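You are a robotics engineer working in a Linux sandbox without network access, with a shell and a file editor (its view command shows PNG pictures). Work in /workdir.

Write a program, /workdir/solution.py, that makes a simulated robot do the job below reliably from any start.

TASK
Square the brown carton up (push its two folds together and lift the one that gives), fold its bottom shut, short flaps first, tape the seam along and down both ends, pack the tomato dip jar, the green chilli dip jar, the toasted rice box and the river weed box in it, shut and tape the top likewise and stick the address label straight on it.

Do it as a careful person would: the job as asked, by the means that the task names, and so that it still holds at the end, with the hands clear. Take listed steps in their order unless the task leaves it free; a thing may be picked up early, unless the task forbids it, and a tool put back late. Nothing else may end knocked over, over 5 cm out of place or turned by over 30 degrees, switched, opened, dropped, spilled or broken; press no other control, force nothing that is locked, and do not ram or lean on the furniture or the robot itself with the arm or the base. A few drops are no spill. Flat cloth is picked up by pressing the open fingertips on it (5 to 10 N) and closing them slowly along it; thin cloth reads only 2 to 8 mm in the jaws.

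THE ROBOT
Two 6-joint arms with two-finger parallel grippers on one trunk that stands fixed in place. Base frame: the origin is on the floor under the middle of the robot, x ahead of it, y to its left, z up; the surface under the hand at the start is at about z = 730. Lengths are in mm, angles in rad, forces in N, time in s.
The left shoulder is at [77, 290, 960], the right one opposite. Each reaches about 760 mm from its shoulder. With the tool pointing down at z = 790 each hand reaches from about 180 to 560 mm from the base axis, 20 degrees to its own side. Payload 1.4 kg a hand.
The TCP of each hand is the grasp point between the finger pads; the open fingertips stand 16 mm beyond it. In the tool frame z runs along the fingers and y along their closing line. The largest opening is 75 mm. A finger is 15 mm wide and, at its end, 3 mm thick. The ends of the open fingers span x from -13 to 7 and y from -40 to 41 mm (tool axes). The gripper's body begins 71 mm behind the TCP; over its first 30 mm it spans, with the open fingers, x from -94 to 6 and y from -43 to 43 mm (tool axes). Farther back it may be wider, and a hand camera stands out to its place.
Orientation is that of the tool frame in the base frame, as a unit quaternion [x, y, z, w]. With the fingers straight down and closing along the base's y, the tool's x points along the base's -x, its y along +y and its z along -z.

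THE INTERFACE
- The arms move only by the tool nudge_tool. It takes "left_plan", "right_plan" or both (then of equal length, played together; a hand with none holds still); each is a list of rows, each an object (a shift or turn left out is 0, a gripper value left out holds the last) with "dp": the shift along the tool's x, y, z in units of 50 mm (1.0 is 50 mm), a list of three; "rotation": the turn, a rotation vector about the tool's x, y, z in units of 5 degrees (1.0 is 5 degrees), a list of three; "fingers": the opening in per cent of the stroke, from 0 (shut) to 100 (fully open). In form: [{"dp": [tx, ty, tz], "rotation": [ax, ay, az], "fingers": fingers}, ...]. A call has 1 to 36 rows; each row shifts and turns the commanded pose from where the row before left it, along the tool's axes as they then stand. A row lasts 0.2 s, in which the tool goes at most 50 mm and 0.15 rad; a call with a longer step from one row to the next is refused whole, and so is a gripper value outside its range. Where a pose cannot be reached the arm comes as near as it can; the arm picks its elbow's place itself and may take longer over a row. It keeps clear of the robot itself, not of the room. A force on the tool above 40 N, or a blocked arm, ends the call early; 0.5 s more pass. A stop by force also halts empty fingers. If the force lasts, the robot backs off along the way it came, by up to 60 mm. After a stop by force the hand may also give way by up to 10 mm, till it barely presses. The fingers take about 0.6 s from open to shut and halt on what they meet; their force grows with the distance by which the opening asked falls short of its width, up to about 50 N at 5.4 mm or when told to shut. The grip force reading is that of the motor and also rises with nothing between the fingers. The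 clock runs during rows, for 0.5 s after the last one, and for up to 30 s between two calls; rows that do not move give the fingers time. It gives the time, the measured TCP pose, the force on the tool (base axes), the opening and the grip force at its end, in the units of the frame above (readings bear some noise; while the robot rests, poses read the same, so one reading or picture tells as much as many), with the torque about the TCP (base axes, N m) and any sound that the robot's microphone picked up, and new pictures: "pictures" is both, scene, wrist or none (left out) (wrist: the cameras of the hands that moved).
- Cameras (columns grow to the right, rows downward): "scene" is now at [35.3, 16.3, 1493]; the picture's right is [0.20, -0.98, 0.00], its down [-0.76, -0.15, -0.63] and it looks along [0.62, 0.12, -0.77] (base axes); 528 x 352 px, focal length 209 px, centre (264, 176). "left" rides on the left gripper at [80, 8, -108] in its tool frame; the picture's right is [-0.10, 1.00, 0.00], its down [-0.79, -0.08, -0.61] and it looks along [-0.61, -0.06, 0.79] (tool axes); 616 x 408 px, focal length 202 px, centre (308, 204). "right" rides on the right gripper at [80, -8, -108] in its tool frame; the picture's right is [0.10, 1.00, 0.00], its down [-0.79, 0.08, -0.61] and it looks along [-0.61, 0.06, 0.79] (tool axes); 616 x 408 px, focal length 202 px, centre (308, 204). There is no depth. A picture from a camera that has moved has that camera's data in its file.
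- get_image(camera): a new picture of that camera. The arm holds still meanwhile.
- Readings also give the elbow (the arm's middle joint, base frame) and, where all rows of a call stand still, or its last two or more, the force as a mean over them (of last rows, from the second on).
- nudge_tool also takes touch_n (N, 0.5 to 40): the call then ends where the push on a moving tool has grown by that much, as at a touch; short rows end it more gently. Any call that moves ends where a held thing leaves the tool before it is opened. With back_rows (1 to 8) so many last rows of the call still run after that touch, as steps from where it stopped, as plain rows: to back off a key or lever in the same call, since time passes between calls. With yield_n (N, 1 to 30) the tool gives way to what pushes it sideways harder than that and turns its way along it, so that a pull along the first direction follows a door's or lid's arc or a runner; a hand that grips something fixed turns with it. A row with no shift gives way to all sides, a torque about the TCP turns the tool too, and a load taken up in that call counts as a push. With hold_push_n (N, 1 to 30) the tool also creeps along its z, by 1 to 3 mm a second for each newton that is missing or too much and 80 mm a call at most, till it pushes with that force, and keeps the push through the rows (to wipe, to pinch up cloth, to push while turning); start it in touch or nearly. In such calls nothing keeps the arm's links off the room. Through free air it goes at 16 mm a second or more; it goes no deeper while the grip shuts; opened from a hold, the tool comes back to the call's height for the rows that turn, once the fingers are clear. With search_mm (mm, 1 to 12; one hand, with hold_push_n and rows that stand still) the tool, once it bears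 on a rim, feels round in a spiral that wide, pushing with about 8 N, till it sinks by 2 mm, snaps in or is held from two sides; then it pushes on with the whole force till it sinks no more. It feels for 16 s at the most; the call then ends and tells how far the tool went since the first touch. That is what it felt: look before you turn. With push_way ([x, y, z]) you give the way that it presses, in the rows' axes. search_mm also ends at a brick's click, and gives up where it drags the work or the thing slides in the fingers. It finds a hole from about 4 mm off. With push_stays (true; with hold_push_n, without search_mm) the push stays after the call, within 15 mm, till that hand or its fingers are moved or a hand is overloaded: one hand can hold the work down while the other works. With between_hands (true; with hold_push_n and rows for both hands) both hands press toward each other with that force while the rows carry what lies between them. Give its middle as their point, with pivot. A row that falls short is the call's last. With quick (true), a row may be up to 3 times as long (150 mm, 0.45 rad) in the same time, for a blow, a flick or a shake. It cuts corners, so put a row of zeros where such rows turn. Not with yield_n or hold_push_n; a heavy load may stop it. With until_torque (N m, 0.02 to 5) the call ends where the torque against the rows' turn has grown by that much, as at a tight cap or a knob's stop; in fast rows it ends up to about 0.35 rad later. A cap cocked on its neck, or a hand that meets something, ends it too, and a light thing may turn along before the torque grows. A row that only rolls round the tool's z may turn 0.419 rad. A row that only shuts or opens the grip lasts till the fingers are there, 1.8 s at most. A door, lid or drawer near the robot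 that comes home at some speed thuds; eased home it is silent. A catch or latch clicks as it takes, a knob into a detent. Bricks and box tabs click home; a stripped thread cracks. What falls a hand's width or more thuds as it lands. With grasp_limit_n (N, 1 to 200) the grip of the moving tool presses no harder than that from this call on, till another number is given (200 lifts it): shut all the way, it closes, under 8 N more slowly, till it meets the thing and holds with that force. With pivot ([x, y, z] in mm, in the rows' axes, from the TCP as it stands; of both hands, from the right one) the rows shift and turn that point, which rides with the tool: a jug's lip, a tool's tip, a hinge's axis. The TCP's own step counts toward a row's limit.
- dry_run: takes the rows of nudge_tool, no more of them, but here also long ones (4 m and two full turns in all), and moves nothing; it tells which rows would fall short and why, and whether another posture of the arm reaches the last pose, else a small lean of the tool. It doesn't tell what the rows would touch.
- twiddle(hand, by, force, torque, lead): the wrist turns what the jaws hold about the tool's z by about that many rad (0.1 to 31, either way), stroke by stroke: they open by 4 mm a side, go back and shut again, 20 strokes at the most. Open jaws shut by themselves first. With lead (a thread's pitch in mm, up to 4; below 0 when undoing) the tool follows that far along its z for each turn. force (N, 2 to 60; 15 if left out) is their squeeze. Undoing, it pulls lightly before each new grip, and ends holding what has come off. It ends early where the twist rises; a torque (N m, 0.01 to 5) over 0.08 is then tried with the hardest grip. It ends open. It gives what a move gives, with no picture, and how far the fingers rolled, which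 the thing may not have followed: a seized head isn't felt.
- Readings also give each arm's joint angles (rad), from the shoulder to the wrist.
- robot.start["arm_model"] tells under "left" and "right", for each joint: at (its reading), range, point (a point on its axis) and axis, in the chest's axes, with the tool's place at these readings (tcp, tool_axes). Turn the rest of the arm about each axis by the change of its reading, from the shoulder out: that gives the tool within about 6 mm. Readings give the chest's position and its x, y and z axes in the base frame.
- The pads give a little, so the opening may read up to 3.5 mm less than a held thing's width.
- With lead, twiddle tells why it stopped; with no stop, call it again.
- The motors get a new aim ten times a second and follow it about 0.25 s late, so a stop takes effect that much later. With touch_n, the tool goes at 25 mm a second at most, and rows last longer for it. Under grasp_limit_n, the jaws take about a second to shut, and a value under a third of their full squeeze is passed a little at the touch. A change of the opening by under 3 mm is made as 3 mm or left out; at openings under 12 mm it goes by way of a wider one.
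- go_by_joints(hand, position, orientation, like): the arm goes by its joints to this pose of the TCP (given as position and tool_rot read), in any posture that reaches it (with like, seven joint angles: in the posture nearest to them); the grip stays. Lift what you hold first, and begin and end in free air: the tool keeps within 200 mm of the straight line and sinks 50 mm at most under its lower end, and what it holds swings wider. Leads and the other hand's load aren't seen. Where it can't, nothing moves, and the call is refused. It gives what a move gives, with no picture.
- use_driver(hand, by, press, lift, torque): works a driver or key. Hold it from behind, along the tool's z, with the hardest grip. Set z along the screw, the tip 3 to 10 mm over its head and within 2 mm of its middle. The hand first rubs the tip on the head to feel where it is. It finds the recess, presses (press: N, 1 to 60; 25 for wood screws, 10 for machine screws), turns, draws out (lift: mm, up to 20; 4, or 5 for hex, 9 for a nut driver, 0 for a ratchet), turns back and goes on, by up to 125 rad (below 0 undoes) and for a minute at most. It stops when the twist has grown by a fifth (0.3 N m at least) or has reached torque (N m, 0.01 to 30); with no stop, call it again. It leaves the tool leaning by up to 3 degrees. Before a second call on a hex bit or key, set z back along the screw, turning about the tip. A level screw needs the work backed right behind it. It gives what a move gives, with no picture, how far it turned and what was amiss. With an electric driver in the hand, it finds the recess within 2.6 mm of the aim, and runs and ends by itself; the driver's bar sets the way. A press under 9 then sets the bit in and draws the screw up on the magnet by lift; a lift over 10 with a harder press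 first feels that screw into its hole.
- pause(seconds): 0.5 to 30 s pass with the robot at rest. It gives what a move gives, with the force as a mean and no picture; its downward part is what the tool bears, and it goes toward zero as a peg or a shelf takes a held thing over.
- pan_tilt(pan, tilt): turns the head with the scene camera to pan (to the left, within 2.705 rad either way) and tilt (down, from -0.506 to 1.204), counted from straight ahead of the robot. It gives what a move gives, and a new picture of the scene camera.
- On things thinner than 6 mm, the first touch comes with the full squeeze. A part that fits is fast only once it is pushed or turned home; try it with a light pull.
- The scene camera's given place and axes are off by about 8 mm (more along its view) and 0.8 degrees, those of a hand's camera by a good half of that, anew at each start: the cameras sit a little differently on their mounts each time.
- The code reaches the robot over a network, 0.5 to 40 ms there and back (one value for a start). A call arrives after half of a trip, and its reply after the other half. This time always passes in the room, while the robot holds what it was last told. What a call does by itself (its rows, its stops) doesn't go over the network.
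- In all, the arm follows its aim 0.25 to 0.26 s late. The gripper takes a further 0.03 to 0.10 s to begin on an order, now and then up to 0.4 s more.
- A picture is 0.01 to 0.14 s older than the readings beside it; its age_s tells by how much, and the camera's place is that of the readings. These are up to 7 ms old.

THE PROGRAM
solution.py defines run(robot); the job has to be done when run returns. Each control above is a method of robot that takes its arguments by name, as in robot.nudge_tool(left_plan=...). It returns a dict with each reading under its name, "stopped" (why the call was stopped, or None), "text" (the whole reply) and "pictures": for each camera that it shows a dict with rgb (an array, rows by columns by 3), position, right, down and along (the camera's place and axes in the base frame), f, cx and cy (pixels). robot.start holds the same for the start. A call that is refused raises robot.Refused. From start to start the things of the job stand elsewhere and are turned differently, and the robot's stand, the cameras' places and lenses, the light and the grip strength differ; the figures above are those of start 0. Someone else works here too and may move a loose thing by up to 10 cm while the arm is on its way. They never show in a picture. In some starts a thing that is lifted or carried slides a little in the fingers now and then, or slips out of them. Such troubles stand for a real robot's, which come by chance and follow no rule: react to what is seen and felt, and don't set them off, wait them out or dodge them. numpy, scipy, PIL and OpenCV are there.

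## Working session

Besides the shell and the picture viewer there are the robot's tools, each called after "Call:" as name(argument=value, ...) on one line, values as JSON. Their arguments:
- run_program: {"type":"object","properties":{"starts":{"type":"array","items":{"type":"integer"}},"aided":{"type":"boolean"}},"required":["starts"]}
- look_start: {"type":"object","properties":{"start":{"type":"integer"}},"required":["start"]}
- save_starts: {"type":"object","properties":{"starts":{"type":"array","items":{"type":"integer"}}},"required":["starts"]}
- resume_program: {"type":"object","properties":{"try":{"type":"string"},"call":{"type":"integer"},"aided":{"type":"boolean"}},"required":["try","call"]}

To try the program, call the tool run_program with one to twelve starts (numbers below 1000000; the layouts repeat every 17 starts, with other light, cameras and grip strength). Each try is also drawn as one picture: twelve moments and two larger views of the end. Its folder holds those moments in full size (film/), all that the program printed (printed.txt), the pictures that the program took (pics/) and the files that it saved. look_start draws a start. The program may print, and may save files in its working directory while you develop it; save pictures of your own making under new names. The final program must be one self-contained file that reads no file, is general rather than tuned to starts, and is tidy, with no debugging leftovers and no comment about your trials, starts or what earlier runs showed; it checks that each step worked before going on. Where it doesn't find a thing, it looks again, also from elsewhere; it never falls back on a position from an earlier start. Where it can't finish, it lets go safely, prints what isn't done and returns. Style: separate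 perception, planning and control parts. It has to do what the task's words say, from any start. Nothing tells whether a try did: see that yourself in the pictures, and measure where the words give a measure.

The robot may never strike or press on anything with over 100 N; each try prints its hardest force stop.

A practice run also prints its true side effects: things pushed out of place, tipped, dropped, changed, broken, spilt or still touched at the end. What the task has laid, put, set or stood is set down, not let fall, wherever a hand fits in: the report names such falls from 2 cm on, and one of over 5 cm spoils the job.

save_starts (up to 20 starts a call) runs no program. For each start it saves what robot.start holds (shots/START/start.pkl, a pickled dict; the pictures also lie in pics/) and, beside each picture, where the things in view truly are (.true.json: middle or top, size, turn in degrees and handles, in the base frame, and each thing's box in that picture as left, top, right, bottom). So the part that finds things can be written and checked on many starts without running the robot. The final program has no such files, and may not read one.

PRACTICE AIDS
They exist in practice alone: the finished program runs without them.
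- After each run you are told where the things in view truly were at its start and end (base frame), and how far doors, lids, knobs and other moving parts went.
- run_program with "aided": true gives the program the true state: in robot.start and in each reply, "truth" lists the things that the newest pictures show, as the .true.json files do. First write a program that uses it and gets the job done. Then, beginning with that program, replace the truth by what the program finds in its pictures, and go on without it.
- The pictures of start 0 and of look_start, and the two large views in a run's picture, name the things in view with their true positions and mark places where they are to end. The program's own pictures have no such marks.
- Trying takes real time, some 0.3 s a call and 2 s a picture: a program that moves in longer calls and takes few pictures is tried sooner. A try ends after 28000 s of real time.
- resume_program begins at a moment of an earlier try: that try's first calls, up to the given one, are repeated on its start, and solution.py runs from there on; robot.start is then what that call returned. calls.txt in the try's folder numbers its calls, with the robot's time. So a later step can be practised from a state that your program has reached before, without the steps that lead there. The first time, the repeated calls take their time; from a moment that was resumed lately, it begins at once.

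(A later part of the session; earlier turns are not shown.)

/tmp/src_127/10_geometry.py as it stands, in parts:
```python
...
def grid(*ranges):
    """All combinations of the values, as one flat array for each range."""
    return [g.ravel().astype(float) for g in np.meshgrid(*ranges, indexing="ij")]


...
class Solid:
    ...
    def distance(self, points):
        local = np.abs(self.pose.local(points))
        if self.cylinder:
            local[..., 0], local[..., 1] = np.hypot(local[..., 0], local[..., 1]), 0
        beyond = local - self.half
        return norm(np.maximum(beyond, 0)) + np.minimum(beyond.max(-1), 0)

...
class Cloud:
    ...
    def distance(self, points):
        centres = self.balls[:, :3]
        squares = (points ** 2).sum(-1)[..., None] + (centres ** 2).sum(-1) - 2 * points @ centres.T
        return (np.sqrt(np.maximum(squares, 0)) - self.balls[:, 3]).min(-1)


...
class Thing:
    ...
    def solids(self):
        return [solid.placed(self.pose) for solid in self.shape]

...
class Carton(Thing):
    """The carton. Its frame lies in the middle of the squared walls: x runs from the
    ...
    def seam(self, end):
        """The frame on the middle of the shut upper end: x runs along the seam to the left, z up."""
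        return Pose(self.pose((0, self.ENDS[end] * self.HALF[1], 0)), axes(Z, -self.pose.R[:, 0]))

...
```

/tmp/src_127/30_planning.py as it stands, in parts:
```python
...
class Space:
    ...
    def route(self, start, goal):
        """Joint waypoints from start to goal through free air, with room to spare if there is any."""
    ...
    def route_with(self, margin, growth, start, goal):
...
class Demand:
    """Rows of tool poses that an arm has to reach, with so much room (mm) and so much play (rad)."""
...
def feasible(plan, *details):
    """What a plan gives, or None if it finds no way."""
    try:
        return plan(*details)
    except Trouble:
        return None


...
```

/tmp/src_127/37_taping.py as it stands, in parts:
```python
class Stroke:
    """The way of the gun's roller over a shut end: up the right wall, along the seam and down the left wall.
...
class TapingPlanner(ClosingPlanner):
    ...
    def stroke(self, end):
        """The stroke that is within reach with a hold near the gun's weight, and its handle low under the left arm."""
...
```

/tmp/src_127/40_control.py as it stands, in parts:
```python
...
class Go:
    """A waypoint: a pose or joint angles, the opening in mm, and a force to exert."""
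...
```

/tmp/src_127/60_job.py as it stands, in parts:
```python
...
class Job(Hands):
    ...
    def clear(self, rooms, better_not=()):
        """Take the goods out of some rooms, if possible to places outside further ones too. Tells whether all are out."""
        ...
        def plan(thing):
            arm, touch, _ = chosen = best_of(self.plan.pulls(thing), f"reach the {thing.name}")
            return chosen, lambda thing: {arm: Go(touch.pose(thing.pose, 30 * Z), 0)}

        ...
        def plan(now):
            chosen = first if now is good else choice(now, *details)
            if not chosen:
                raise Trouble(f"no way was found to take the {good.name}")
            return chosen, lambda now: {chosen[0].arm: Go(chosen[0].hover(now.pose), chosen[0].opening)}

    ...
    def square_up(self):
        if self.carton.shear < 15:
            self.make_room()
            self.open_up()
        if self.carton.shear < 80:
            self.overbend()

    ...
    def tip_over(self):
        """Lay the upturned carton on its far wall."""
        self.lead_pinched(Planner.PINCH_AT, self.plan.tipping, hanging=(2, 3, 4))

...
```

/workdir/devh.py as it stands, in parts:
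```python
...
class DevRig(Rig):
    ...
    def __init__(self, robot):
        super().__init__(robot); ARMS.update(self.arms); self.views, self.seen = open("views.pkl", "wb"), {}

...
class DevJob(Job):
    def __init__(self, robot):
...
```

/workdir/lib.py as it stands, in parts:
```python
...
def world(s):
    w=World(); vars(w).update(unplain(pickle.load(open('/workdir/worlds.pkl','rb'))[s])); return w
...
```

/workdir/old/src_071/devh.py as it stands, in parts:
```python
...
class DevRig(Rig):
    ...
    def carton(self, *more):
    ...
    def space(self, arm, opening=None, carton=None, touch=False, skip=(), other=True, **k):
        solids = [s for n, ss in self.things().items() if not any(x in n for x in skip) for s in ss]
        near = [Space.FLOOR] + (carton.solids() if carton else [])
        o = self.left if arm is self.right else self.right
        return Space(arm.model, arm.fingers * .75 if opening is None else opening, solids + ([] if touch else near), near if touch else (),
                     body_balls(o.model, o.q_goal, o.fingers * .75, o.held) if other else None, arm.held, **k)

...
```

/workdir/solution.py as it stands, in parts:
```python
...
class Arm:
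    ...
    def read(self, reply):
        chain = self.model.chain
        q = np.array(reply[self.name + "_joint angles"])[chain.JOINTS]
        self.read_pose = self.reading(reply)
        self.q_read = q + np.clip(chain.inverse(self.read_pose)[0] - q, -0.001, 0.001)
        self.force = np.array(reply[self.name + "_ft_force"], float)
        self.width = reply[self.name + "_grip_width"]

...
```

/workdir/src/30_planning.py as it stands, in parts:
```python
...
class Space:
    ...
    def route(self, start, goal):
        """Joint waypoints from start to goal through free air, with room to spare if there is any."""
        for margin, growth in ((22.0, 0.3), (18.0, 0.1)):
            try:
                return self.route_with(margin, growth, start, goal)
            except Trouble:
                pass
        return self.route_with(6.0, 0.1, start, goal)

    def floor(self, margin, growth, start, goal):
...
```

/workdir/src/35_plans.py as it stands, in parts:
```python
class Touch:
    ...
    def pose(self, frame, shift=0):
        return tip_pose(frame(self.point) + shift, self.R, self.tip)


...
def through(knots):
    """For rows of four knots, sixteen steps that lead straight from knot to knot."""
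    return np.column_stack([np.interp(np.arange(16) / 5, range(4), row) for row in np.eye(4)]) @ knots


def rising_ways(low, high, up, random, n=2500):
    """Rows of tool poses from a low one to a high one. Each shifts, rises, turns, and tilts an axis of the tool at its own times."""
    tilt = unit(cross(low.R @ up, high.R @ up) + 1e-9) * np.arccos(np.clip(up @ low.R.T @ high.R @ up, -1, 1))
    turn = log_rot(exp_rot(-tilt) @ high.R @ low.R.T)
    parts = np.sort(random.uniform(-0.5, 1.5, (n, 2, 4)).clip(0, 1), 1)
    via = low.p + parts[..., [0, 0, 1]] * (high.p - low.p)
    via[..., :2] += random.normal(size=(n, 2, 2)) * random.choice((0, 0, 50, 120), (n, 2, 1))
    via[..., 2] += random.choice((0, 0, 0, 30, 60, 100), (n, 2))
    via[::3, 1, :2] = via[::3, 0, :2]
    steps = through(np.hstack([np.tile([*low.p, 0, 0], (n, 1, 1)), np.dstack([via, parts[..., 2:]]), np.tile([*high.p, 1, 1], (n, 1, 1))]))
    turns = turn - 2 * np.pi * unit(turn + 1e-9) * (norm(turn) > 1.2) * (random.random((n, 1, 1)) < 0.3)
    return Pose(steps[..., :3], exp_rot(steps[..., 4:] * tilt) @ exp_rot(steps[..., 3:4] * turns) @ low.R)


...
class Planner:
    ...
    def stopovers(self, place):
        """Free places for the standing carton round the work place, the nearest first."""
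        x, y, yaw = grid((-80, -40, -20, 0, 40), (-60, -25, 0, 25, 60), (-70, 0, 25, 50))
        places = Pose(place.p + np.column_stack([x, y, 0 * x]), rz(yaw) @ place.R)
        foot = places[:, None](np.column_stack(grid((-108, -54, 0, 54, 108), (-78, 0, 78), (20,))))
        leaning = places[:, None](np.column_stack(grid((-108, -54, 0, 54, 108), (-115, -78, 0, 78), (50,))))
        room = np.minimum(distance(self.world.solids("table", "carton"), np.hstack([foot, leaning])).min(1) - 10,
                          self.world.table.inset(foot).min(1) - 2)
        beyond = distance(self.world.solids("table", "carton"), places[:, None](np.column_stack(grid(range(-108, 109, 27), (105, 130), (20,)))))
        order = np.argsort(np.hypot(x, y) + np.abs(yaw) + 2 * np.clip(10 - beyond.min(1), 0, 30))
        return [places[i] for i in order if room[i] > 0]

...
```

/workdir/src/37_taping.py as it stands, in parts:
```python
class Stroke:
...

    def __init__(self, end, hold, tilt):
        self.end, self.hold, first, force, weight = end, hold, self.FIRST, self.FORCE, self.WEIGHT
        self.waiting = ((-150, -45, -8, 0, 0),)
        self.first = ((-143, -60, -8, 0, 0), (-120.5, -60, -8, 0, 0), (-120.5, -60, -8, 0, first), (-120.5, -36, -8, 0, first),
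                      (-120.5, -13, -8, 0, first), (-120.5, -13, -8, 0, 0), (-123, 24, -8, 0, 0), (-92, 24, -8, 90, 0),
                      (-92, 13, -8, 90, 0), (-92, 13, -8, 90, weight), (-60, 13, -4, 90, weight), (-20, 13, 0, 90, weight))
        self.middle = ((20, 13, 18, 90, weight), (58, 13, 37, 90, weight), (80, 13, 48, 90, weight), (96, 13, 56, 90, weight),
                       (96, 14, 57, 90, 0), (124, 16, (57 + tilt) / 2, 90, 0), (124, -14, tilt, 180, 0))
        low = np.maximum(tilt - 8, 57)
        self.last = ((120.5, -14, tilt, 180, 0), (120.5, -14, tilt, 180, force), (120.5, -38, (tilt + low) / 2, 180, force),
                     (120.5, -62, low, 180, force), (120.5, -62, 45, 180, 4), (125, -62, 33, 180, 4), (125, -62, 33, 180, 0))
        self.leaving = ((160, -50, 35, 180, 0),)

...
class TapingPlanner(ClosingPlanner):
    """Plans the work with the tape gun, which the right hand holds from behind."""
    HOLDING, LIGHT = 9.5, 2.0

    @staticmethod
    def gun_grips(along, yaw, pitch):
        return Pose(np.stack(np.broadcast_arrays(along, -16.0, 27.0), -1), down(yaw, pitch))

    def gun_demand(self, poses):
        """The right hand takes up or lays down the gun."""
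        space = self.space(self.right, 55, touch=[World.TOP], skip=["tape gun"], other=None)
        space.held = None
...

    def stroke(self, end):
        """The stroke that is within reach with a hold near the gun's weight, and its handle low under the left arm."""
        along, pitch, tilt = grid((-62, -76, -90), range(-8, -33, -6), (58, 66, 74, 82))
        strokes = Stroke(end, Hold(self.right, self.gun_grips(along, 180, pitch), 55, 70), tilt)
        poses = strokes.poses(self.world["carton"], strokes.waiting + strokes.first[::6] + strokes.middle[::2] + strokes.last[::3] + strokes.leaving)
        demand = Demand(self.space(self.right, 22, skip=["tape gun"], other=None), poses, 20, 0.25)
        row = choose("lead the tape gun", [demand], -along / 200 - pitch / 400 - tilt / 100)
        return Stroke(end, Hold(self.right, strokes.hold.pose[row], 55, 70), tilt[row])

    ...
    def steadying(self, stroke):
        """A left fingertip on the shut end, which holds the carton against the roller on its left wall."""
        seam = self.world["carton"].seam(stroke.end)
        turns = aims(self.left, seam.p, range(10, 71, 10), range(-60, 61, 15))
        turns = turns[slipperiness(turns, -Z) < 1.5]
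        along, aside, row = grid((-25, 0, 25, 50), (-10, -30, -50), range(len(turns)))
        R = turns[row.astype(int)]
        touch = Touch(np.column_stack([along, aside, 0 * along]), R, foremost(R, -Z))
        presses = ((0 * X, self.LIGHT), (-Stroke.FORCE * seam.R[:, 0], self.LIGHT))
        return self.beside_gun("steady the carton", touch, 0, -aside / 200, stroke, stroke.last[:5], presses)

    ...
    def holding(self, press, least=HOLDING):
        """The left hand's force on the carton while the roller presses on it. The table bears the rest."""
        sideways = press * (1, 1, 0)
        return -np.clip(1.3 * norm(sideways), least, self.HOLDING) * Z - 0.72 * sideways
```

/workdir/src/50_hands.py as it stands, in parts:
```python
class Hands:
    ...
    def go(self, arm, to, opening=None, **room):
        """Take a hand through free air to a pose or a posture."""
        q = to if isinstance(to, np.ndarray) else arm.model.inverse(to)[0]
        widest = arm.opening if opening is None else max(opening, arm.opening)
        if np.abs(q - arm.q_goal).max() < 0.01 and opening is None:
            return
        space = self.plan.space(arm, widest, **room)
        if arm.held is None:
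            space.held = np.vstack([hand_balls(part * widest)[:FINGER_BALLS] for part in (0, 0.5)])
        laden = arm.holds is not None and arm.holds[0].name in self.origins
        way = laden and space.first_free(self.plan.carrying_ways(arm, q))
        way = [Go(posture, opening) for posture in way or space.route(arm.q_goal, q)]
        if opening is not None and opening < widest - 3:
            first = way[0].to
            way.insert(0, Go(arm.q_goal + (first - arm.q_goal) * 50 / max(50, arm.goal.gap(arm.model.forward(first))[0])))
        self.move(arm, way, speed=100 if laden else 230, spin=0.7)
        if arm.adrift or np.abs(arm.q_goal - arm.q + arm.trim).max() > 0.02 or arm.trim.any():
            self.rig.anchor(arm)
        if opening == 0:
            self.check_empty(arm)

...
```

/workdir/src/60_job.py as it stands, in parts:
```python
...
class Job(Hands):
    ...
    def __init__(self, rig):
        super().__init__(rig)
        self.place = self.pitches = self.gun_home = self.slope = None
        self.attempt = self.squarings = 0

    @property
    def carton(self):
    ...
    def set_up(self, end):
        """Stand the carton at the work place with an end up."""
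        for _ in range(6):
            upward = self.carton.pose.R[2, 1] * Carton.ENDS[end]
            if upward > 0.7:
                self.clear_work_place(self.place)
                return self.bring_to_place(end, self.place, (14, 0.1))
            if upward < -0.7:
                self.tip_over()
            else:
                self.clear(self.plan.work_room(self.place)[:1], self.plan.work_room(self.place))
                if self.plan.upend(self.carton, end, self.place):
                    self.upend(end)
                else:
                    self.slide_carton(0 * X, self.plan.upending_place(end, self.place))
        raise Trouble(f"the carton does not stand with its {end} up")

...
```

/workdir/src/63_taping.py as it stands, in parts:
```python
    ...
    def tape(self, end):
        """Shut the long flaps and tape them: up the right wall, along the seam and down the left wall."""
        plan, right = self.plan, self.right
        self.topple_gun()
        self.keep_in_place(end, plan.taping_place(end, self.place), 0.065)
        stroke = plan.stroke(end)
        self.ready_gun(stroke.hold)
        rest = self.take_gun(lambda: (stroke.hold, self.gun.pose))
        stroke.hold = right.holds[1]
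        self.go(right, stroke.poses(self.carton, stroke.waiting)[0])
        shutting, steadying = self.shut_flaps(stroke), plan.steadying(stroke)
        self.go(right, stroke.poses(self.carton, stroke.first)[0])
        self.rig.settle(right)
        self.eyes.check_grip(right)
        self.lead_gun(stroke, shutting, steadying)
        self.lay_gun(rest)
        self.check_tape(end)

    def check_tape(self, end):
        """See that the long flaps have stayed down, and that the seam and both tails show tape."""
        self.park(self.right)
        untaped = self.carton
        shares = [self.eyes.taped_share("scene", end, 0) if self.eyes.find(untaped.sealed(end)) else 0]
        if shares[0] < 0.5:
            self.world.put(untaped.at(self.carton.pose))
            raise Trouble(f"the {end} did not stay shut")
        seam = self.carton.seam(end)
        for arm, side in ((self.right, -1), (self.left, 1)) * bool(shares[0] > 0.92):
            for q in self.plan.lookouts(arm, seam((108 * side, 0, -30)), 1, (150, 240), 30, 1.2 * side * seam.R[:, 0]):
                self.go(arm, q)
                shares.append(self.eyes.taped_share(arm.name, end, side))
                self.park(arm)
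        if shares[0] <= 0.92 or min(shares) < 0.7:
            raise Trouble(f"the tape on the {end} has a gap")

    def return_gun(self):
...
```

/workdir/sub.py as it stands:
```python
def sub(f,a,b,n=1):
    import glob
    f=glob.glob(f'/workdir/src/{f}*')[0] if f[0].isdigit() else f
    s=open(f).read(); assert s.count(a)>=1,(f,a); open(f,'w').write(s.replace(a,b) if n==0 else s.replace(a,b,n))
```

```bash
cd /workdir; cat src/70_run.py src/64_packing.py src/62_closing.py; cat mk.sh mkall.sh
```

```text
    # ---------------------------------------------------------------- the whole

    def steps(self):
        """What is to be done, in its order: the words for it, a method, and what that takes."""
        return [("find the things", self.survey),
                ("square the carton up", self.square_up),
                ("stand it bottom up", self.set_up, "bottom"),
                ("fold its bottom", self.fold_flaps, "bottom"),
                ("tape its bottom", self.tape, "bottom"),
                ("turn it over", self.set_up, "top"),
                *[(f"pack the {good.name}", self.pack, good.name) for good in GOODS],
                ("fold its top", self.fold_flaps, "top"),
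                ("tape its top", self.tape, "top"),
                ("lay the label on it", self.stick_label),
                ("press the label on", self.smooth_label)]

    def persist(self, words, method, *details):
        """Do a step, if need be in several attempts. Tells whether it is done."""
        for self.attempt in range(self.ATTEMPTS):
            try:
                method(*details)
                return True
            except Exception as trouble:
                print(f"Trouble with the step '{words}': {trouble}")
                self.recover()
        return False

    def recover(self):
        """Stop pushing, get both hands free and out of the way, and look at the table anew."""
        for remedy in (self.ease, self.free_hands, self.free_hands, self.look_anew):
            try:
                remedy()
            except Exception as trouble:
                print(f"Trouble in getting clear: {trouble}")

    def ease(self):
        self.move_all({arm: Go(arm.q, push=0 * Z) for arm in (self.left, self.right)}, speed=80)

    def free_hands(self):
        """Put back what the hands have taken up, but for a label that is still to be laid, and park them."""
        arms = (self.right, self.left)
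        for arm in arms:
            if arm.holds and (arm.lost_hold or arm.holds[0].name in self.world.things):
                self.let_go(arm)
        for arm in arms:
            self.move(arm, self.plan.retreat(arm), speed=70)
        for arm in sorted(arms, key=lambda arm: arm.holds is not None):
            if arm.holds and arm.holds[0].name in self.origins:
                self.set_down(arm, self.origins[arm.holds[0].name])
            self.park(arm)

    def look_anew(self):
        if self.place is not None:
            self.eyes.refresh()
            if not self.eyes.find_carton_among(self.carton.variants()):
                self.locate(self.carton, spread=Carton.LOOSE)
        while self.lost:
            self.look_round(self.world[self.lost.pop()])

    def do(self):
        """Do the job. Returns the words for the steps that are not done."""
        steps = self.steps()
        while steps and self.persist(*steps[0]):
            steps.pop(0)
        ending = [("put the tape gun back", self.return_gun), ("take the hands away", self.free_hands)]
        return [step[0] for step in steps] + [step[0] for step in ending if not self.persist(*step)]


def run(robot):
    undone = Job(Rig(robot)).do()
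    print("Not done: " + "; ".join(undone) + "." if undone else "The carton is packed, taped and labelled.")

    # ---------------------------------------------------------------- packing

    def pack(self, name):
        """Put a good into the carton, by way of a place nearer to the right hand if it cannot take it where it is."""
        self.stand_jars_up()
        self.keep_in_place("top")
        for _ in range(6):
            good = self.world[name]
            if self.carton.contains(good):
                return self.world.pack(good)
            fetched = self.fetch(good, self.plan.packing)
            if fetched:
                self.put_in(*fetched)
            elif not (self.carry(good, self.plan.staging) or self.get_at(good, self.plan.work_room(self.place))):
                break
        raise Trouble(f"the {name} is not in the carton")

    def stand_jars_up(self):
        """Stand up again the jars that have fallen over on the table. If need be, the carton makes way for that."""
        rooms = self.plan.work_room(self.place)
        for _ in range(8):
            jar = next((good for good in self.world.goods() if good.fallen), None)
            if jar is None:
                return
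            if not (self.carry(jar, self.plan.move_away, rooms) or self.get_at(jar, rooms)):
                goal = self.plan.carton_aside(jar)
                if goal is None:
                    break
                self.slide_carton(20 * Y, goal)
        raise Trouble("a fallen jar could not be stood up")

    def put_in(self, arm, goal):
        """Lower the good that a hand holds to its goal on the carton's floor, and look at it there."""
        good, hold = arm.holds
        self.go(arm, self.plan.way_in(good, goal)[0] * hold.pose)
        self.rig.settle(arm)
        self.eyes.check_grip(arm)
        floor = self.locate(self.carton, arm, spread=Carton.LOOSE).floor()
        way = [pose * hold.pose for pose in self.plan.way_in(good, goal)]
        self.move(arm, way[0])
        for pose in way[1:-1]:
            if arm.lag[2] < -14:
                raise Trouble(f"something is in the way of the {good.name}")
            self.rig.settle(arm, within=2, tries=1)
            self.move(arm, pose, speed=70)
        self.move(arm, way[-1].moved(4 * Z), speed=30)
        arm.unload()
        self.move(arm, Go())
        if arm.lost_hold:
            raise Trouble(f"the {good.name} slipped out of the fingers")
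        self.rig.grip(arm, good.GIRTH + 10)
        arm.holds = arm.held = None
        self.move(arm, [way[-1].moved(30 * Z), *way[2::-1]], speed=110)
        self.eyes.find(self.world.put(good.at(floor * Pose(goal.p * (1, 1, 0), rz(heading(goal.R[:, 0]))))), arm)

    # ---------------------------------------------------------------- folding an end shut

    def fold_flaps(self, end):
        """Fold the short flaps in, then crease the long ones over them.

        The right flap is bent so far that it stays down. The left one is held down till a long flap covers it."""
        near, far = Carton.long_walls(end)
        self.keep_in_place(end)
        if self.carton.flaps[far, end] < 20 or self.carton.flaps["left", end] < 66:
            self.fold_short_flaps(far, end)
        self.crease_flap(far, end)
        self.crease_flap(near, end)

    def fold_short_flaps(self, far, end):
        plan = self.plan
        self.crease_flap("left", end)
        self.crease_flap("right", end)
        hold = self.take_flap(far, end, plan.flap_turn)
        if self.carton.flaps["right", end] < 72:
            self.leave_flap(self.push_flap("right", end, plan.OVERBENT, (52, 44)))
        fold = self.push_flap("left", end, plan.HELD_DOWN, (-30, -38))
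        self.turn_flap(hold, far, end, plan.TUCKED)
        self.leave_flap(fold, 85)
        self.park(self.right)
        self.turn_flap(hold, far, end, plan.TURNED)
        self.let_flap_go(hold, far, end, Carton.rest_after(plan.TURNED))

    def crease_flap(self, wall, end):
        """Crease a flap till it stays bent."""
        key = (wall, end)

        def plan(carton):
            arm, touch = chosen = self.plan.crease(*key)
            return chosen, lambda carton: {arm: Go(touch.pose(carton.flap(*key), self.plan.HOVER * Z), 0)}

        for least in (44, 34, 34, 34, 34):
            if self.carton.flaps[key] > least:
                return
            carton, (arm, touch) = self.approach("carton", plan, spread=Carton.LOOSE)
            if carton.flaps[key] < -9:
                self.right_flap(*key)
            elif carton.flaps[key] <= least:
                self.weigh_down(arm, touch, *key)
                self.locate(self.carton, arm, spread=Carton.LOOSE)
        raise Trouble(f"the {wall} flap could not be creased")

    def weigh_down(self, arm, touch, wall, end):
        """Take a flap down by its edge. A push from straight above neither slides the carton nor shears it."""
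        carton, key = self.carton, (wall, end)
        start, rest, full = carton.flaps[key], Carton.rest_after(self.plan.CREASED), carton.wall(wall)[1] / 26

        def along_arc(angles, weights):
            return [Go(touch.pose(carton.flap(*key, angle)), push=-weight * Z, at=touch.tip) for angle, weight in zip(angles, weights)]

        angles = np.linspace(start, self.plan.CREASED, 10)
        way = along_arc(angles, full * np.interp(angles - start, (0, 30), (1 if start < 10 else 0.35, 1)))
        self.move(arm, [touch.pose(carton.flap(*key)), way[0]], speed=50)
        for first in (1, 4, 7):
            self.move(arm, way[first:first + 3], speed=14)
            _, out, inward = carton.flap(*key, 0).local(arm.pose(touch.tip))
            if not 52 < np.hypot(out, inward) < 95:
                raise Trouble(f"the fingers came off the {wall} flap")
            self.world.put(carton.folded({key: max(start, Carton.rest_after(np.degrees(np.arctan2(inward, out))))}))
        angles = np.linspace(self.plan.CREASED, rest, 5)[1:]
        self.move(arm, [*along_arc(angles, (angles - rest) / 14), touch.pose(carton.flap(*key, rest), 30 * Z)], speed=70)

    def push_flap(self, wall, end, target, alongs):
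        """Push a creased flap further with the right hand, while the left one holds the carton and bears that push."""
        key, arm, holder = (wall, end), self.right, self.left

        def plan(carton):
            fold = self.plan.fold(*key, target, alongs)
            return fold, lambda carton: {arm: Go(fold.pose(carton, carton.flaps[key], 15), 0)}

        start, fold = self.approach("carton", plan, spread=Carton.LOOSE)
        angle, held, extra = start.flaps[key], holder.pose.p, 0.0
        self.move(arm, fold.pose(start, angle), speed=60)
        for _ in range(20):
            goal = min(angle + (13 if angle < 100 else 10), target + 5)
            pose, way = fold.pose(self.carton, goal), start.flap(*key, (angle + 2 * goal) / 3).R[:, 2]
            push = way * np.clip(Carton.bending_force(goal, start.flaps[key]) + extra, 0, 12)
            self.bear({arm: Go(pose, push=push),
                       holder: Go(push=-push * (1, 1, 0) - 3.5 * Z, at=holder.goal.local(pose.p) / 2)}, speed=25)
            carton = start.at(start.pose.moved((holder.pose.p - held) * (1, 1, 0)))
            angle = carton.pushed_to(*key, arm.pose)
            self.world.put(carton.folded({key: angle}))
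            extra += 0.3 * np.radians(goal - angle) * 60 / arm.lead_of(way, FINGERTIP)
            if angle > target - 1.5:
                return fold
        raise Trouble(f"the {wall} flap did not go down")

    def leave_flap(self, fold, rest=None):
        """Let a pushed flap come back to where it rests, and lift the fingers off it."""
        key, carton = (fold.wall, fold.end), self.carton
        rest = rest or Carton.rest_after(carton.flaps[key])
        way = [Go(fold.pose(carton, angle), push=0 * Z) for angle in np.linspace(carton.flaps[key], rest, 4)]
        self.move_all({self.right: way + [fold.pose(carton, rest, 40)], self.left: Go(push=-3.5 * Z, at=0 * Z)}, speed=80)
        self.world.put(carton.folded({key: rest}))

    def take_flap(self, wall, end, choice):
        """Grip a flap with the hold that a choice gives for it."""
        def plan(carton):
            hold = choice(wall, end)
            return hold, lambda carton: {hold.arm: Go(hold.hover(carton.flap(wall, end)), hold.opening)}

        carton, hold = self.approach("carton", plan, spread=Carton.LOOSE)
        self.move(hold.arm, carton.flap(wall, end) * hold.pose, speed=80)
        self.grip_card(hold)
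        return hold

    def right_flap(self, wall, end):
        """Bend back a flap that leans outward."""
        hold = self.take_flap(wall, end, self.plan.righting)
        self.turn_flap(hold, wall, end, self.plan.RIGHTED)
        self.let_flap_go(hold, wall, end, 0)
        self.locate(self.carton, hold.arm, spread=Carton.LOOSE)

    def turn_flap(self, hold, wall, end, angle, weight=4.5):
        """Turn a gripped flap about its hinge, with some weight on it to keep the carton in place."""
        carton, now = self.carton, self.carton.gripped_at(wall, end, hold.arm.goal)
        grip = carton.flap(wall, end, now).inverse() * hold.arm.goal
        self.move(hold.arm, [Go(carton.flap(wall, end, step) * grip, push=-weight * Z, at=0 * Z)
                             for step in np.linspace(now, angle, 5)[1:]], speed=40, spin=0.22)
        self.world.put(carton.folded({(wall, end): angle}))

    def let_flap_go(self, hold, wall, end, rest):
        self.turn_flap(hold, wall, end, rest, 0.0)
        self.release(Hold(hold.arm, hold.pose, 24, hold.way_in))

    def shut_flaps(self, stroke):
        """Press both long flaps down with the left hand's open fingers, and keep them down."""
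        end = stroke.end

        def plan(carton):
            touch = self.plan.shutting(stroke)
            return touch, lambda carton: {self.left: Go(touch.pose(carton.seam(end), 75 * Z), 75)}

        carton, touch = self.approach("carton", plan, spread=Carton.LOOSE)
        arm, seam, opening = self.left, carton.seam(end), 75
        for _ in range(16):
            height = seam.local(arm.pose(touch.tip))[2]
            if height < 9:
                self.bear({arm: Go(touch.pose(seam), 24, self.plan.holding(0 * Z), touch.tip)}, speed=70)
                self.world.put(carton.folded({(wall, end): 90 for wall in Carton.HINGE}))
                return touch
            opening = min(opening, np.interp(height, (4, 14, 24, 32, 38), (24, 32, 46, 60, 75)))
            push = arm.push + 0.9 * arm.error(touch.tip)
            self.move(arm, Go(touch.pose(seam, (height - 14) * Z), opening, push * min(1, 10.5 / norm(push)), touch.tip), speed=70)
        raise Trouble("the long flaps did not go down")
cat src/*.py devh.py x.py > solution.py && python fake.py "$@"
export OMP_NUM_THREADS=1 OPENBLAS_NUM_THREADS=1
cat src/*.py devh.py x.py > solution.py
(python fake.py 0 2 4 6 8 10 12 14 16 > /tmp/f1.txt 2>&1 &  python fake.py 1 3 5 7 9 11 13 15 > /tmp/f2.txt 2>&1; wait)
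sort -n /tmp/f1.txt /tmp/f2.txt | cut -c1-150
```

```bash
cd /workdir; export OMP_NUM_THREADS=1 OPENBLAS_NUM_THREADS=1; grep -n "\.route(\|route_with\|Stroke\.\|Stroke(\|plan.stroke\|HOLDING" src/*.py devh.py fake.py fuzz.py | cut -c1-170
cat > /tmp/e.py <<'EOF'
from sub import sub
sub('30','''        """Joint waypoints from start to goal through free air, with room to spare if there is any."""
        for margin, growth in ((22.0, 0.3), (18.0, 0.1)):
            try:
                return self.route_with(margin, growth, start, goal)
            except Trouble:
                pass
        return self.route_with(6.0, 0.1, start, goal)
''','''        """Joint waypoints from start to goal through free air, and a speed: the less room there is, the slower."""
        for margin, growth, speed in ((22.0, 0.3, 230), (18.0, 0.1, 140)):
            if way := feasible(self.route_with, margin, growth, start, goal):
                return way, speed
        return self.route_with(6.0, 0.1, start, goal), 100
''')
sub('50','''        way = [Go(posture, opening) for posture in way or space.route(arm.q_goal, q)]
''','''        way, speed = (way, 100) if way else space.route(arm.q_goal, q)
        way = [Go(posture, opening) for posture in way]
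''')
sub('50','speed=100 if laden else 230, spin=0.7','speed=100 if laden else speed, spin=0.7')
sub('60','''                self.tip_over()
            else:
                self.clear(''','''                self.tip_over()
            elif end == "bottom" and self.carton.shear < 80 and self.carton.pose.R[2, 2] > 0.9:
                self.square_up()
            else:
                self.clear(''')
sub('60','''        self.attempt = self.squarings = 0
''','''        self.attempt = self.squarings = 0
        self.tape_gaps = dict.fromkeys(Carton.ENDS, 0)
''')
sub('37','''    def __init__(self, end, hold, tilt):
        self.end, self.hold, first, force, weight = end, hold, self.FIRST, self.FORCE, self.WEIGHT
''','''    def __init__(self, end, hold, tilt, force=FORCE):
        self.end, self.hold, self.force, first, weight = end, hold, force, self.FIRST, self.WEIGHT
''')
sub('37','''    HOLDING, LIGHT = 9.5, 2.0
''','''    LIGHT, HOLDING, FIRMEST = 2.0, 9.5, 11.0
''')
sub('37','''    def stroke(self, end):
        """The stroke that is within reach with a hold near the gun's weight, and its handle low under the left arm."""
''','''    def stroke(self, end, gaps):
        """The stroke that is within reach with a hold near the gun's weight, and its handle low under the left arm.

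        It presses harder on the left wall for each gap that earlier strokes have left."""
''')
sub('37','''        poses = strokes.poses(self.world["carton"], strokes.waiting + strokes.first[::6] + strokes.middle[::2] + strokes.last[::3] + strokes.leaving)
        demand = Demand(self.space(self.right, 22, skip=["tape gun"], other=None), poses, 20, 0.25)
''','''        steps = strokes.waiting + strokes.first[::6] + strokes.middle[::2] + strokes.last[::3] + strokes.leaving
        poses = strokes.poses(self.world["carton"], steps)
        demand = Demand(self.space(self.right, 22, skip=["tape gun"], other=None), poses, 20, 0.25)
''')
sub('37','55, 70), tilt[row])','55, 70), tilt[row], Stroke.FORCE + 0.6 * min(gaps, 2))')
sub('37','(-Stroke.FORCE * seam.R[:, 0], self.LIGHT)','(-stroke.force * seam.R[:, 0], self.LIGHT)')
sub('37','least, self.HOLDING) * Z','least, self.FIRMEST) * Z')
sub('63','stroke = plan.stroke(end)','stroke = plan.stroke(end, self.tape_gaps[end])')
sub('63','''        if shares[0] <= 0.92 or min(shares) < 0.7:
''','''        if shares[0] <= 0.92 or min(shares) < 0.7:
            self.tape_gaps[end] += 1
''')
sub('35','''    steps = through(np.hstack([np.tile([*low.p, 0, 0], (n, 1, 1)), np.dstack([via, parts[..., 2:]]), np.tile([*high.p, 1, 1], (n, 1, 1))]))
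''','''    first, last = np.tile([*low.p, 0, 0], (n, 1, 1)), np.tile([*high.p, 1, 1], (n, 1, 1))
    steps = through(np.hstack([first, np.dstack([via, parts[..., 2:]]), last]))
''')
sub('35','''        beyond = distance(self.world.solids("table", "carton"), places[:, None](np.column_stack(grid(range(-108, 109, 27), (105, 130), (20,)))))
''','''        behind = places[:, None](np.column_stack(grid(range(-108, 109, 27), (105, 130), (20,))))
        beyond = distance(self.world.solids("table", "carton"), behind)
''')
EOF
PYTHONPATH=/workdir python /tmp/e.py; grep -n "ENDS =" src/*.py; awk 'length>130 {print FILENAME": "FNR": "length}' src/*.py; (timeout 200 ./mk.sh 14 > /tmp/f1.txt 2>&1 & sleep 2; timeout 200 python fake.py 9 > /tmp/f2.txt 2>&1; wait); cat /tmp/f1.txt /tmp/f2.txt | cut -c1-200
```

```text
src/30_planning.py:99:                return self.route_with(margin, growth, start, goal)
src/30_planning.py:102:        return self.route_with(6.0, 0.1, start, goal)
src/30_planning.py:125:    def route_with(self, margin, growth, start, goal):
src/37_taping.py:32:    HOLDING, LIGHT = 9.5, 2.0
src/37_taping.py:46:        carton, stroke = self.world["carton"], Stroke(end, Hold(self.right, Pose(), 0, 0), 0)
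src/37_taping.py:56:        strokes = Stroke(end, Hold(self.right, self.gun_grips(along, 180, pitch), 55, 70), tilt)
src/37_taping.py:60:        return Stroke(end, Hold(self.right, strokes.hold.pose[row], 55, 70), tilt[row])
src/37_taping.py:140:        presses = ((0 * X, self.HOLDING), (-Stroke.WEIGHT * Z, self.HOLDING))
src/37_taping.py:151:        presses = ((0 * X, self.LIGHT), (-Stroke.FORCE * seam.R[:, 0], self.LIGHT))
src/37_taping.py:161:    def holding(self, press, least=HOLDING):
src/37_taping.py:164:        return -np.clip(1.3 * norm(sideways), least, self.HOLDING) * Z - 0.72 * sideways
src/50_hands.py:31:        way = [Go(posture, opening) for posture in way or space.route(arm.q_goal, q)]
src/63_taping.py:60:        stroke = plan.stroke(end)
src/63_taping.py:108:        self.roll(stroke, stroke.first, shutting, plan.HOLDING)
devh.py:151:    if isinstance(r, Stroke): return f"Stroke({brief(r.hold)} {r.last[0][2]})"
src/10_geometry.py:535:    ENDS = {"bottom": -1, "top": 1}
src/20_perception.py: 93: 134
src/25_finding.py: 105: 134
src/35_plans.py: 78: 133
src/35_plans.py: 177: 131
src/35_plans.py: 472: 134
src/36_closing.py: 89: 140
src/37_taping.py: 81: 136
src/38_packing.py: 28: 137
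src/38_packing.py: 54: 135
src/39_label.py: 25: 140
src/39_label.py: 33: 136
src/40_control.py: 217: 134
src/45_eyes.py: 86: 133
src/60_job.py: 104: 132
src/62_closing.py: 54: 135
src/62_closing.py: 149: 131
14 39s ok calls 704
9 45s ok calls 656
```

```bash
cd /workdir; cat src/*.py > solution.py; python -c "import ast;ast.parse(open('solution.py').read())"; cp solution.py old/solution_129.py; rm -rf /tmp/src_129; cp -r src /tmp/src_129; wc solution.py
```

```text
  3709  22501 194114 solution.py
```

Call:
run_program(starts=[1012,1013,1014,1015,1016,1017,1018,1019,1020,1021,1022,1023], aided=false)

```text
start 1012: the program ran to its end; ended at 1590 s after 1177 calls; force stops 0; side effects: none; picture: runs/129_start1012/film.png
truly, at the start (base frame, mm): tomato dip jar middle [373.0, 111.0, 763.0], turned -58.0 degrees; brown carton inside top [453.0, -106.0, 808.0], turned -90.0 degrees; green chilli dip jar middle [665.0, 9.0, 763.0], turned 110.0 degrees; toasted rice box middle [557.0, 68.0, 750.0], turned 3.0 degrees; river weed box middle [488.0, 149.0, 747.0], turned -91.0 degrees; address label middle [660.0, 124.0, 805.0], turned -90.0 degrees; brown carton left bottom flap middle [413.0, -76.0, 738.0], turned to 0.0 degrees (shut 90.0, open 0.0); brown carton front bottom flap middle [409.0, -106.0, 732.0], turned to 0.0 degrees (shut 90.0, open 0.0); brown carton back bottom flap middle [409.0, -256.0, 741.0], turned to 0.0 degrees (shut 90.0, open 0.0); brown carton left wall middle [495.0, -76.0, 738.0], turned to 2.0 degrees (shut 90.0, open 0.0); brown carton back wall middle [495.0, -256.0, 741.0], turned to 178.0 degrees (shut 90.0, open 0.0); copper die middle [466.0, 280.0, 742.0], turned -90.0 degrees; brown carton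 left top flap middle [577.0, -76.0, 738.0], turned to 0.0 degrees (shut 90.0, open 0.0); brown carton front top flap middle [581.0, -106.0, 732.0], turned to 0.0 degrees (shut 90.0, open 0.0); brown carton back top flap middle [581.0, -256.0, 741.0], turned to 0.0 degrees (shut 90.0, open 0.0); brass die middle [466.0, 360.0, 742.0], turned -90.0 degrees
truly, at the end (base frame, mm): brown carton middle [555.0, -94.0, 780.0], turned -50.0 degrees; tomato dip jar middle [480.0, -58.0, 770.0], turned -78.0 degrees; address label middle [523.0, -134.0, 830.0], turned -138.0 degrees; black die middle [466.0, 440.0, 742.0], turned -90.0 degrees; brass die middle [466.0, 360.0, 742.0], turned -90.0 degrees; copper die middle [466.0, 280.0, 742.0], turned -90.0 degrees; wing nut middle [561.0, 440.0, 740.0], turned -90.0 degrees; wing nut middle [561.0, 365.0, 740.0], turned -90.0 degrees; noodle press base middle [518.0, 630.0, 818.0], turned -90.0 degrees; hand wheel middle [561.0, 280.0, 737.0], turned -90.0 degrees
truly, parts that move: brown carton left bottom flap turns from 90 (shut) to 0 (open) degrees: 0 at the start, 0 to 106.5 on the way, 89.7 at the end; brown carton front bottom flap turns from 90 (shut) to 0 (open) degrees: 0 at the start, -1.9 to 90.3 on the way, 90 at the end; brown carton back bottom flap turns from 90 (shut) to 0 (open) degrees: 0 at the start, -26.5 to 90.3 on the way, 90 at the end; brown carton left wall turns from 90 (shut) to 0 (open) degrees: 2 at the start, 2 to 135 on the way, 88.6 at the end; brown carton back wall turns from 90 (shut) to 0 (open) degrees: 178 at the start, 45 to 178 on the way, 91.4 at the end; brown carton left top flap turns from 90 (shut) to 0 (open) degrees: 0 at the start, 0 to 110.1 on the way, 89.9 at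 the end; brown carton front top flap turns from 90 (shut) to 0 (open) degrees: 0 at the start, -9.9 to 90.3 on the way, 90.2 at the end; brown carton back top flap turns from 90 (shut) to 0 (open) degrees: 0 at the start, -7.4 to 90.3 on the way, 89.9 at the end
Trouble with the step 'tape its bottom': the tape on the bottom has a gap
The carton is packed, taped and labelled.

start 1013: the program ran to its end; ended at 1468 s after 1076 calls; force stops 0; side effects: none; picture: runs/129_start1013/film.png
truly, at the start (base frame, mm): brown carton middle [426.0, -116.0, 732.0], turned -83.0 degrees; tomato dip jar middle [320.0, 80.0, 763.0], turned -3.0 degrees; brown carton inside top [384.0, -120.0, 808.0], turned -83.0 degrees; green chilli dip jar middle [367.0, 161.0, 763.0], turned 76.0 degrees; toasted rice box middle [422.0, 60.0, 750.0], turned 99.0 degrees; river weed box middle [491.0, 151.0, 747.0], turned -38.0 degrees; address label middle [589.0, 92.0, 805.0], turned -86.0 degrees; brown carton left bottom flap middle [340.0, -95.0, 738.0], turned to 0.0 degrees (shut 90.0, open 0.0); brown carton front bottom flap middle [340.0, -126.0, 732.0], turned to 0.0 degrees (shut 90.0, open 0.0); copper die middle [416.0, 280.0, 742.0], turned -90.0 degrees; brown carton back bottom flap middle [357.0, -275.0, 741.0], turned to 0.0 degrees (shut 90.0, open 0.0); brown carton left wall middle [422.0, -86.0, 738.0], turned to 2.0 degrees (shut 90.0, open 0.0); brown carton back wall middle [443.0, -264.0, 741.0], turned to 178.0 degrees (shut 90.0, open 0.0); brass die middle [416.0, 360.0, 742.0], turned -90.0 degrees; brown carton left top flap middle [504.0, -76.0, 738.0], turned to 0.0 degrees (shut 90.0, open 0.0); hand wheel middle [511.0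, 280.0, 737.0], turned -90.0 degrees
truly, at the end (base frame, mm): brown carton middle [542.0, -93.0, 780.0], turned -51.0 degrees; address label middle [502.0, -122.0, 830.0], turned -140.0 degrees; black die middle [416.0, 440.0, 742.0], turned -90.0 degrees; brass die middle [416.0, 360.0, 742.0], turned -90.0 degrees; copper die middle [416.0, 280.0, 742.0], turned -90.0 degrees; wing nut middle [511.0, 440.0, 740.0], turned -90.0 degrees; wing nut middle [511.0, 365.0, 740.0], turned -90.0 degrees; noodle press base middle [468.0, 630.0, 818.0], turned -90.0 degrees; hand wheel middle [511.0, 280.0, 737.0], turned -90.0 degrees; red tape gun middle [453.0, -493.0, 759.0], turned 3.0 degrees
truly, parts that move: brown carton left bottom flap turns from 90 (shut) to 0 (open) degrees: 0 at the start, 0 to 104.8 on the way, 89.7 at the end; brown carton front bottom flap turns from 90 (shut) to 0 (open) degrees: 0 at the start, -1.9 to 90.3 on the way, 90 at the end; brown carton back bottom flap turns from 90 (shut) to 0 (open) degrees: 0 at the start, -26.5 to 90.3 on the way, 90 at the end; brown carton left wall turns from 90 (shut) to 0 (open) degrees: 2 at the start, 2 to 135 on the way, 89.4 at the end; brown carton back wall turns from 90 (shut) to 0 (open) degrees: 178 at the start, 45 to 178 on the way, 90.6 at the end; brown carton left top flap turns from 90 (shut) to 0 (open) degrees: 0 at the start, 0 to 102.8 on the way, 89.8 at the end; brown carton front top flap turns from 90 (shut) to 0 (open) degrees: 0 at the start, -13.3 to 90.3 on the way, 90.2 at the end; brown carton back top flap turns from 90 (shut) to 0 (open) degrees: 0 at the start, -5.4 to 90.3 on the way, 89.9 at the end
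Trouble with the step 'pack the river weed box': the grip missed the river weed box
The carton is packed, taped and labelled.

start 1014: the program ran to its end; ended at 1634 s after 1202 calls; force stops 0; side effects: none; picture: runs/129_start1014/film.png
truly, at the start (base frame, mm): brown carton middle [400.0, -66.0, 732.0], turned -88.0 degrees; tomato dip jar middle [496.0, 73.0, 763.0], turned 179.0 degrees; brown carton inside top [358.0, -68.0, 808.0], turned -88.0 degrees; green chilli dip jar middle [398.0, 101.0, 763.0], turned 28.0 degrees; toasted rice box middle [643.0, -155.0, 750.0], turned -161.0 degrees; river weed box middle [568.0, 162.0, 747.0], turned 66.0 degrees; address label middle [669.0, 131.0, 805.0], turned -85.0 degrees; brown carton back bottom flap middle [319.0, -219.0, 741.0], turned to 0.0 degrees (shut 90.0, open 0.0); brown carton front bottom flap middle [314.0, -69.0, 732.0], turned to 0.0 degrees (shut 90.0, open 0.0); brown carton left bottom flap middle [316.0, -39.0, 738.0], turned to 0.0 degrees (shut 90.0, open 0.0); brown carton back wall middle [405.0, -216.0, 741.0], turned to 178.0 degrees (shut 90.0, open 0.0); brown carton left wall middle [399.0, -36.0, 738.0], turned to 2.0 degrees (shut 90.0, open 0.0); brown carton back top flap middle [492.0, -213.0, 741.0], turned to 0.0 degrees (shut 90.0, open 0.0); black die middle [466.0, 440.0, 742.0], turned -90.0 degrees; brown carton front top flap middle [486.0, -63.0, 732.0], turned to 0.0 degrees (shut 90.0, open 0.0); brown carton left top flap middle [481.0, -33.0, 738.0], turned to 0.0 degrees (shut 90.0, open 0.0)
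truly, at the end (base frame, mm): brown carton middle [550.0, -95.0, 780.0], turned -51.0 degrees; tomato dip jar middle [477.0, -61.0, 770.0], turned -95.0 degrees; address label middle [511.0, -132.0, 830.0], turned -140.0 degrees; black die middle [466.0, 440.0, 742.0], turned -90.0 degrees; brass die middle [466.0, 360.0, 742.0], turned -90.0 degrees; copper die middle [466.0, 280.0, 742.0], turned -90.0 degrees; wing nut middle [561.0, 440.0, 740.0], turned -90.0 degrees; wing nut middle [561.0, 365.0, 740.0], turned -90.0 degrees; noodle press base middle [518.0, 630.0, 818.0], turned -90.0 degrees; hand wheel middle [561.0, 280.0, 737.0], turned -90.0 degrees
truly, parts that move: brown carton back bottom flap turns from 90 (shut) to 0 (open) degrees: 0 at the start, -25.6 to 90.3 on the way, 90 at the end; brown carton front bottom flap turns from 90 (shut) to 0 (open) degrees: 0 at the start, -2.7 to 90.3 on the way, 90 at the end; brown carton left bottom flap turns from 90 (shut) to 0 (open) degrees: 0 at the start, 0 to 102.2 on the way, 89.7 at the end; brown carton back wall turns from 90 (shut) to 0 (open) degrees: 178 at the start, 45 to 178 on the way, 90.6 at the end; brown carton left wall turns from 90 (shut) to 0 (open) degrees: 2 at the start, 2 to 135 on the way, 89.4 at the end; brown carton back top flap turns from 90 (shut) to 0 (open) degrees: 0 at the start, -8 to 90.3 on the way, 90 at the end; brown carton front top flap turns from 90 (shut) to 0 (open) degrees: 0 at the start, -7.8 to 90.3 on the way, 90.2 at the end; brown carton left top flap turns from 90 (shut) to 0 (open) degrees: 0 at the start, -0.3 to 101.9 on the way, 89.9 at the end
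Trouble with the step 'stand it bottom up': the right hand cannot reach a place
The carton is packed, taped and labelled.

start 1015: the program ran to its end; ended at 1510 s after 1116 calls; force stops 0; side effects: none; picture: runs/129_start1015/film.png
truly, at the start (base frame, mm): brown carton middle [420.0, -143.0, 732.0], turned -69.0 degrees; tomato dip jar middle [396.0, 89.0, 763.0], turned 56.0 degrees; brown carton inside top [381.0, -158.0, 808.0], turned -69.0 degrees; green chilli dip jar middle [366.0, 186.0, 763.0], turned -10.0 degrees; toasted rice box middle [593.0, 24.0, 750.0], turned 136.0 degrees; river weed box middle [609.0, 167.0, 747.0], turned -173.0 degrees; address label middle [687.0, 130.0, 805.0], turned -91.0 degrees; brown carton left bottom flap middle [332.0, -144.0, 738.0], turned to 0.0 degrees (shut 90.0, open 0.0); brown carton front bottom flap middle [339.0, -174.0, 732.0], turned to 0.0 degrees (shut 90.0, open 0.0); brown carton left wall middle [410.0, -115.0, 738.0], turned to 2.0 degrees (shut 90.0, open 0.0); brown carton back bottom flap middle [392.0, -314.0, 741.0], turned to 0.0 degrees (shut 90.0, open 0.0); brown carton back wall middle [473.0, -284.0, 741.0], turned to 178.0 degrees (shut 90.0, open 0.0); brown carton left top flap middle [487.0, -86.0, 738.0], turned to 0.0 degrees (shut 90.0, open 0.0); brown carton front top flap middle [501.0, -113.0, 732.0], turned to 0.0 degrees (shut 90.0, open 0.0); black die middle [466.0, 440.0, 742.0], turned -90.0 degrees; brown carton back top flap middle [554.0, -253.0, 741.0], turned to 0.0 degrees (shut 90.0, open 0.0)
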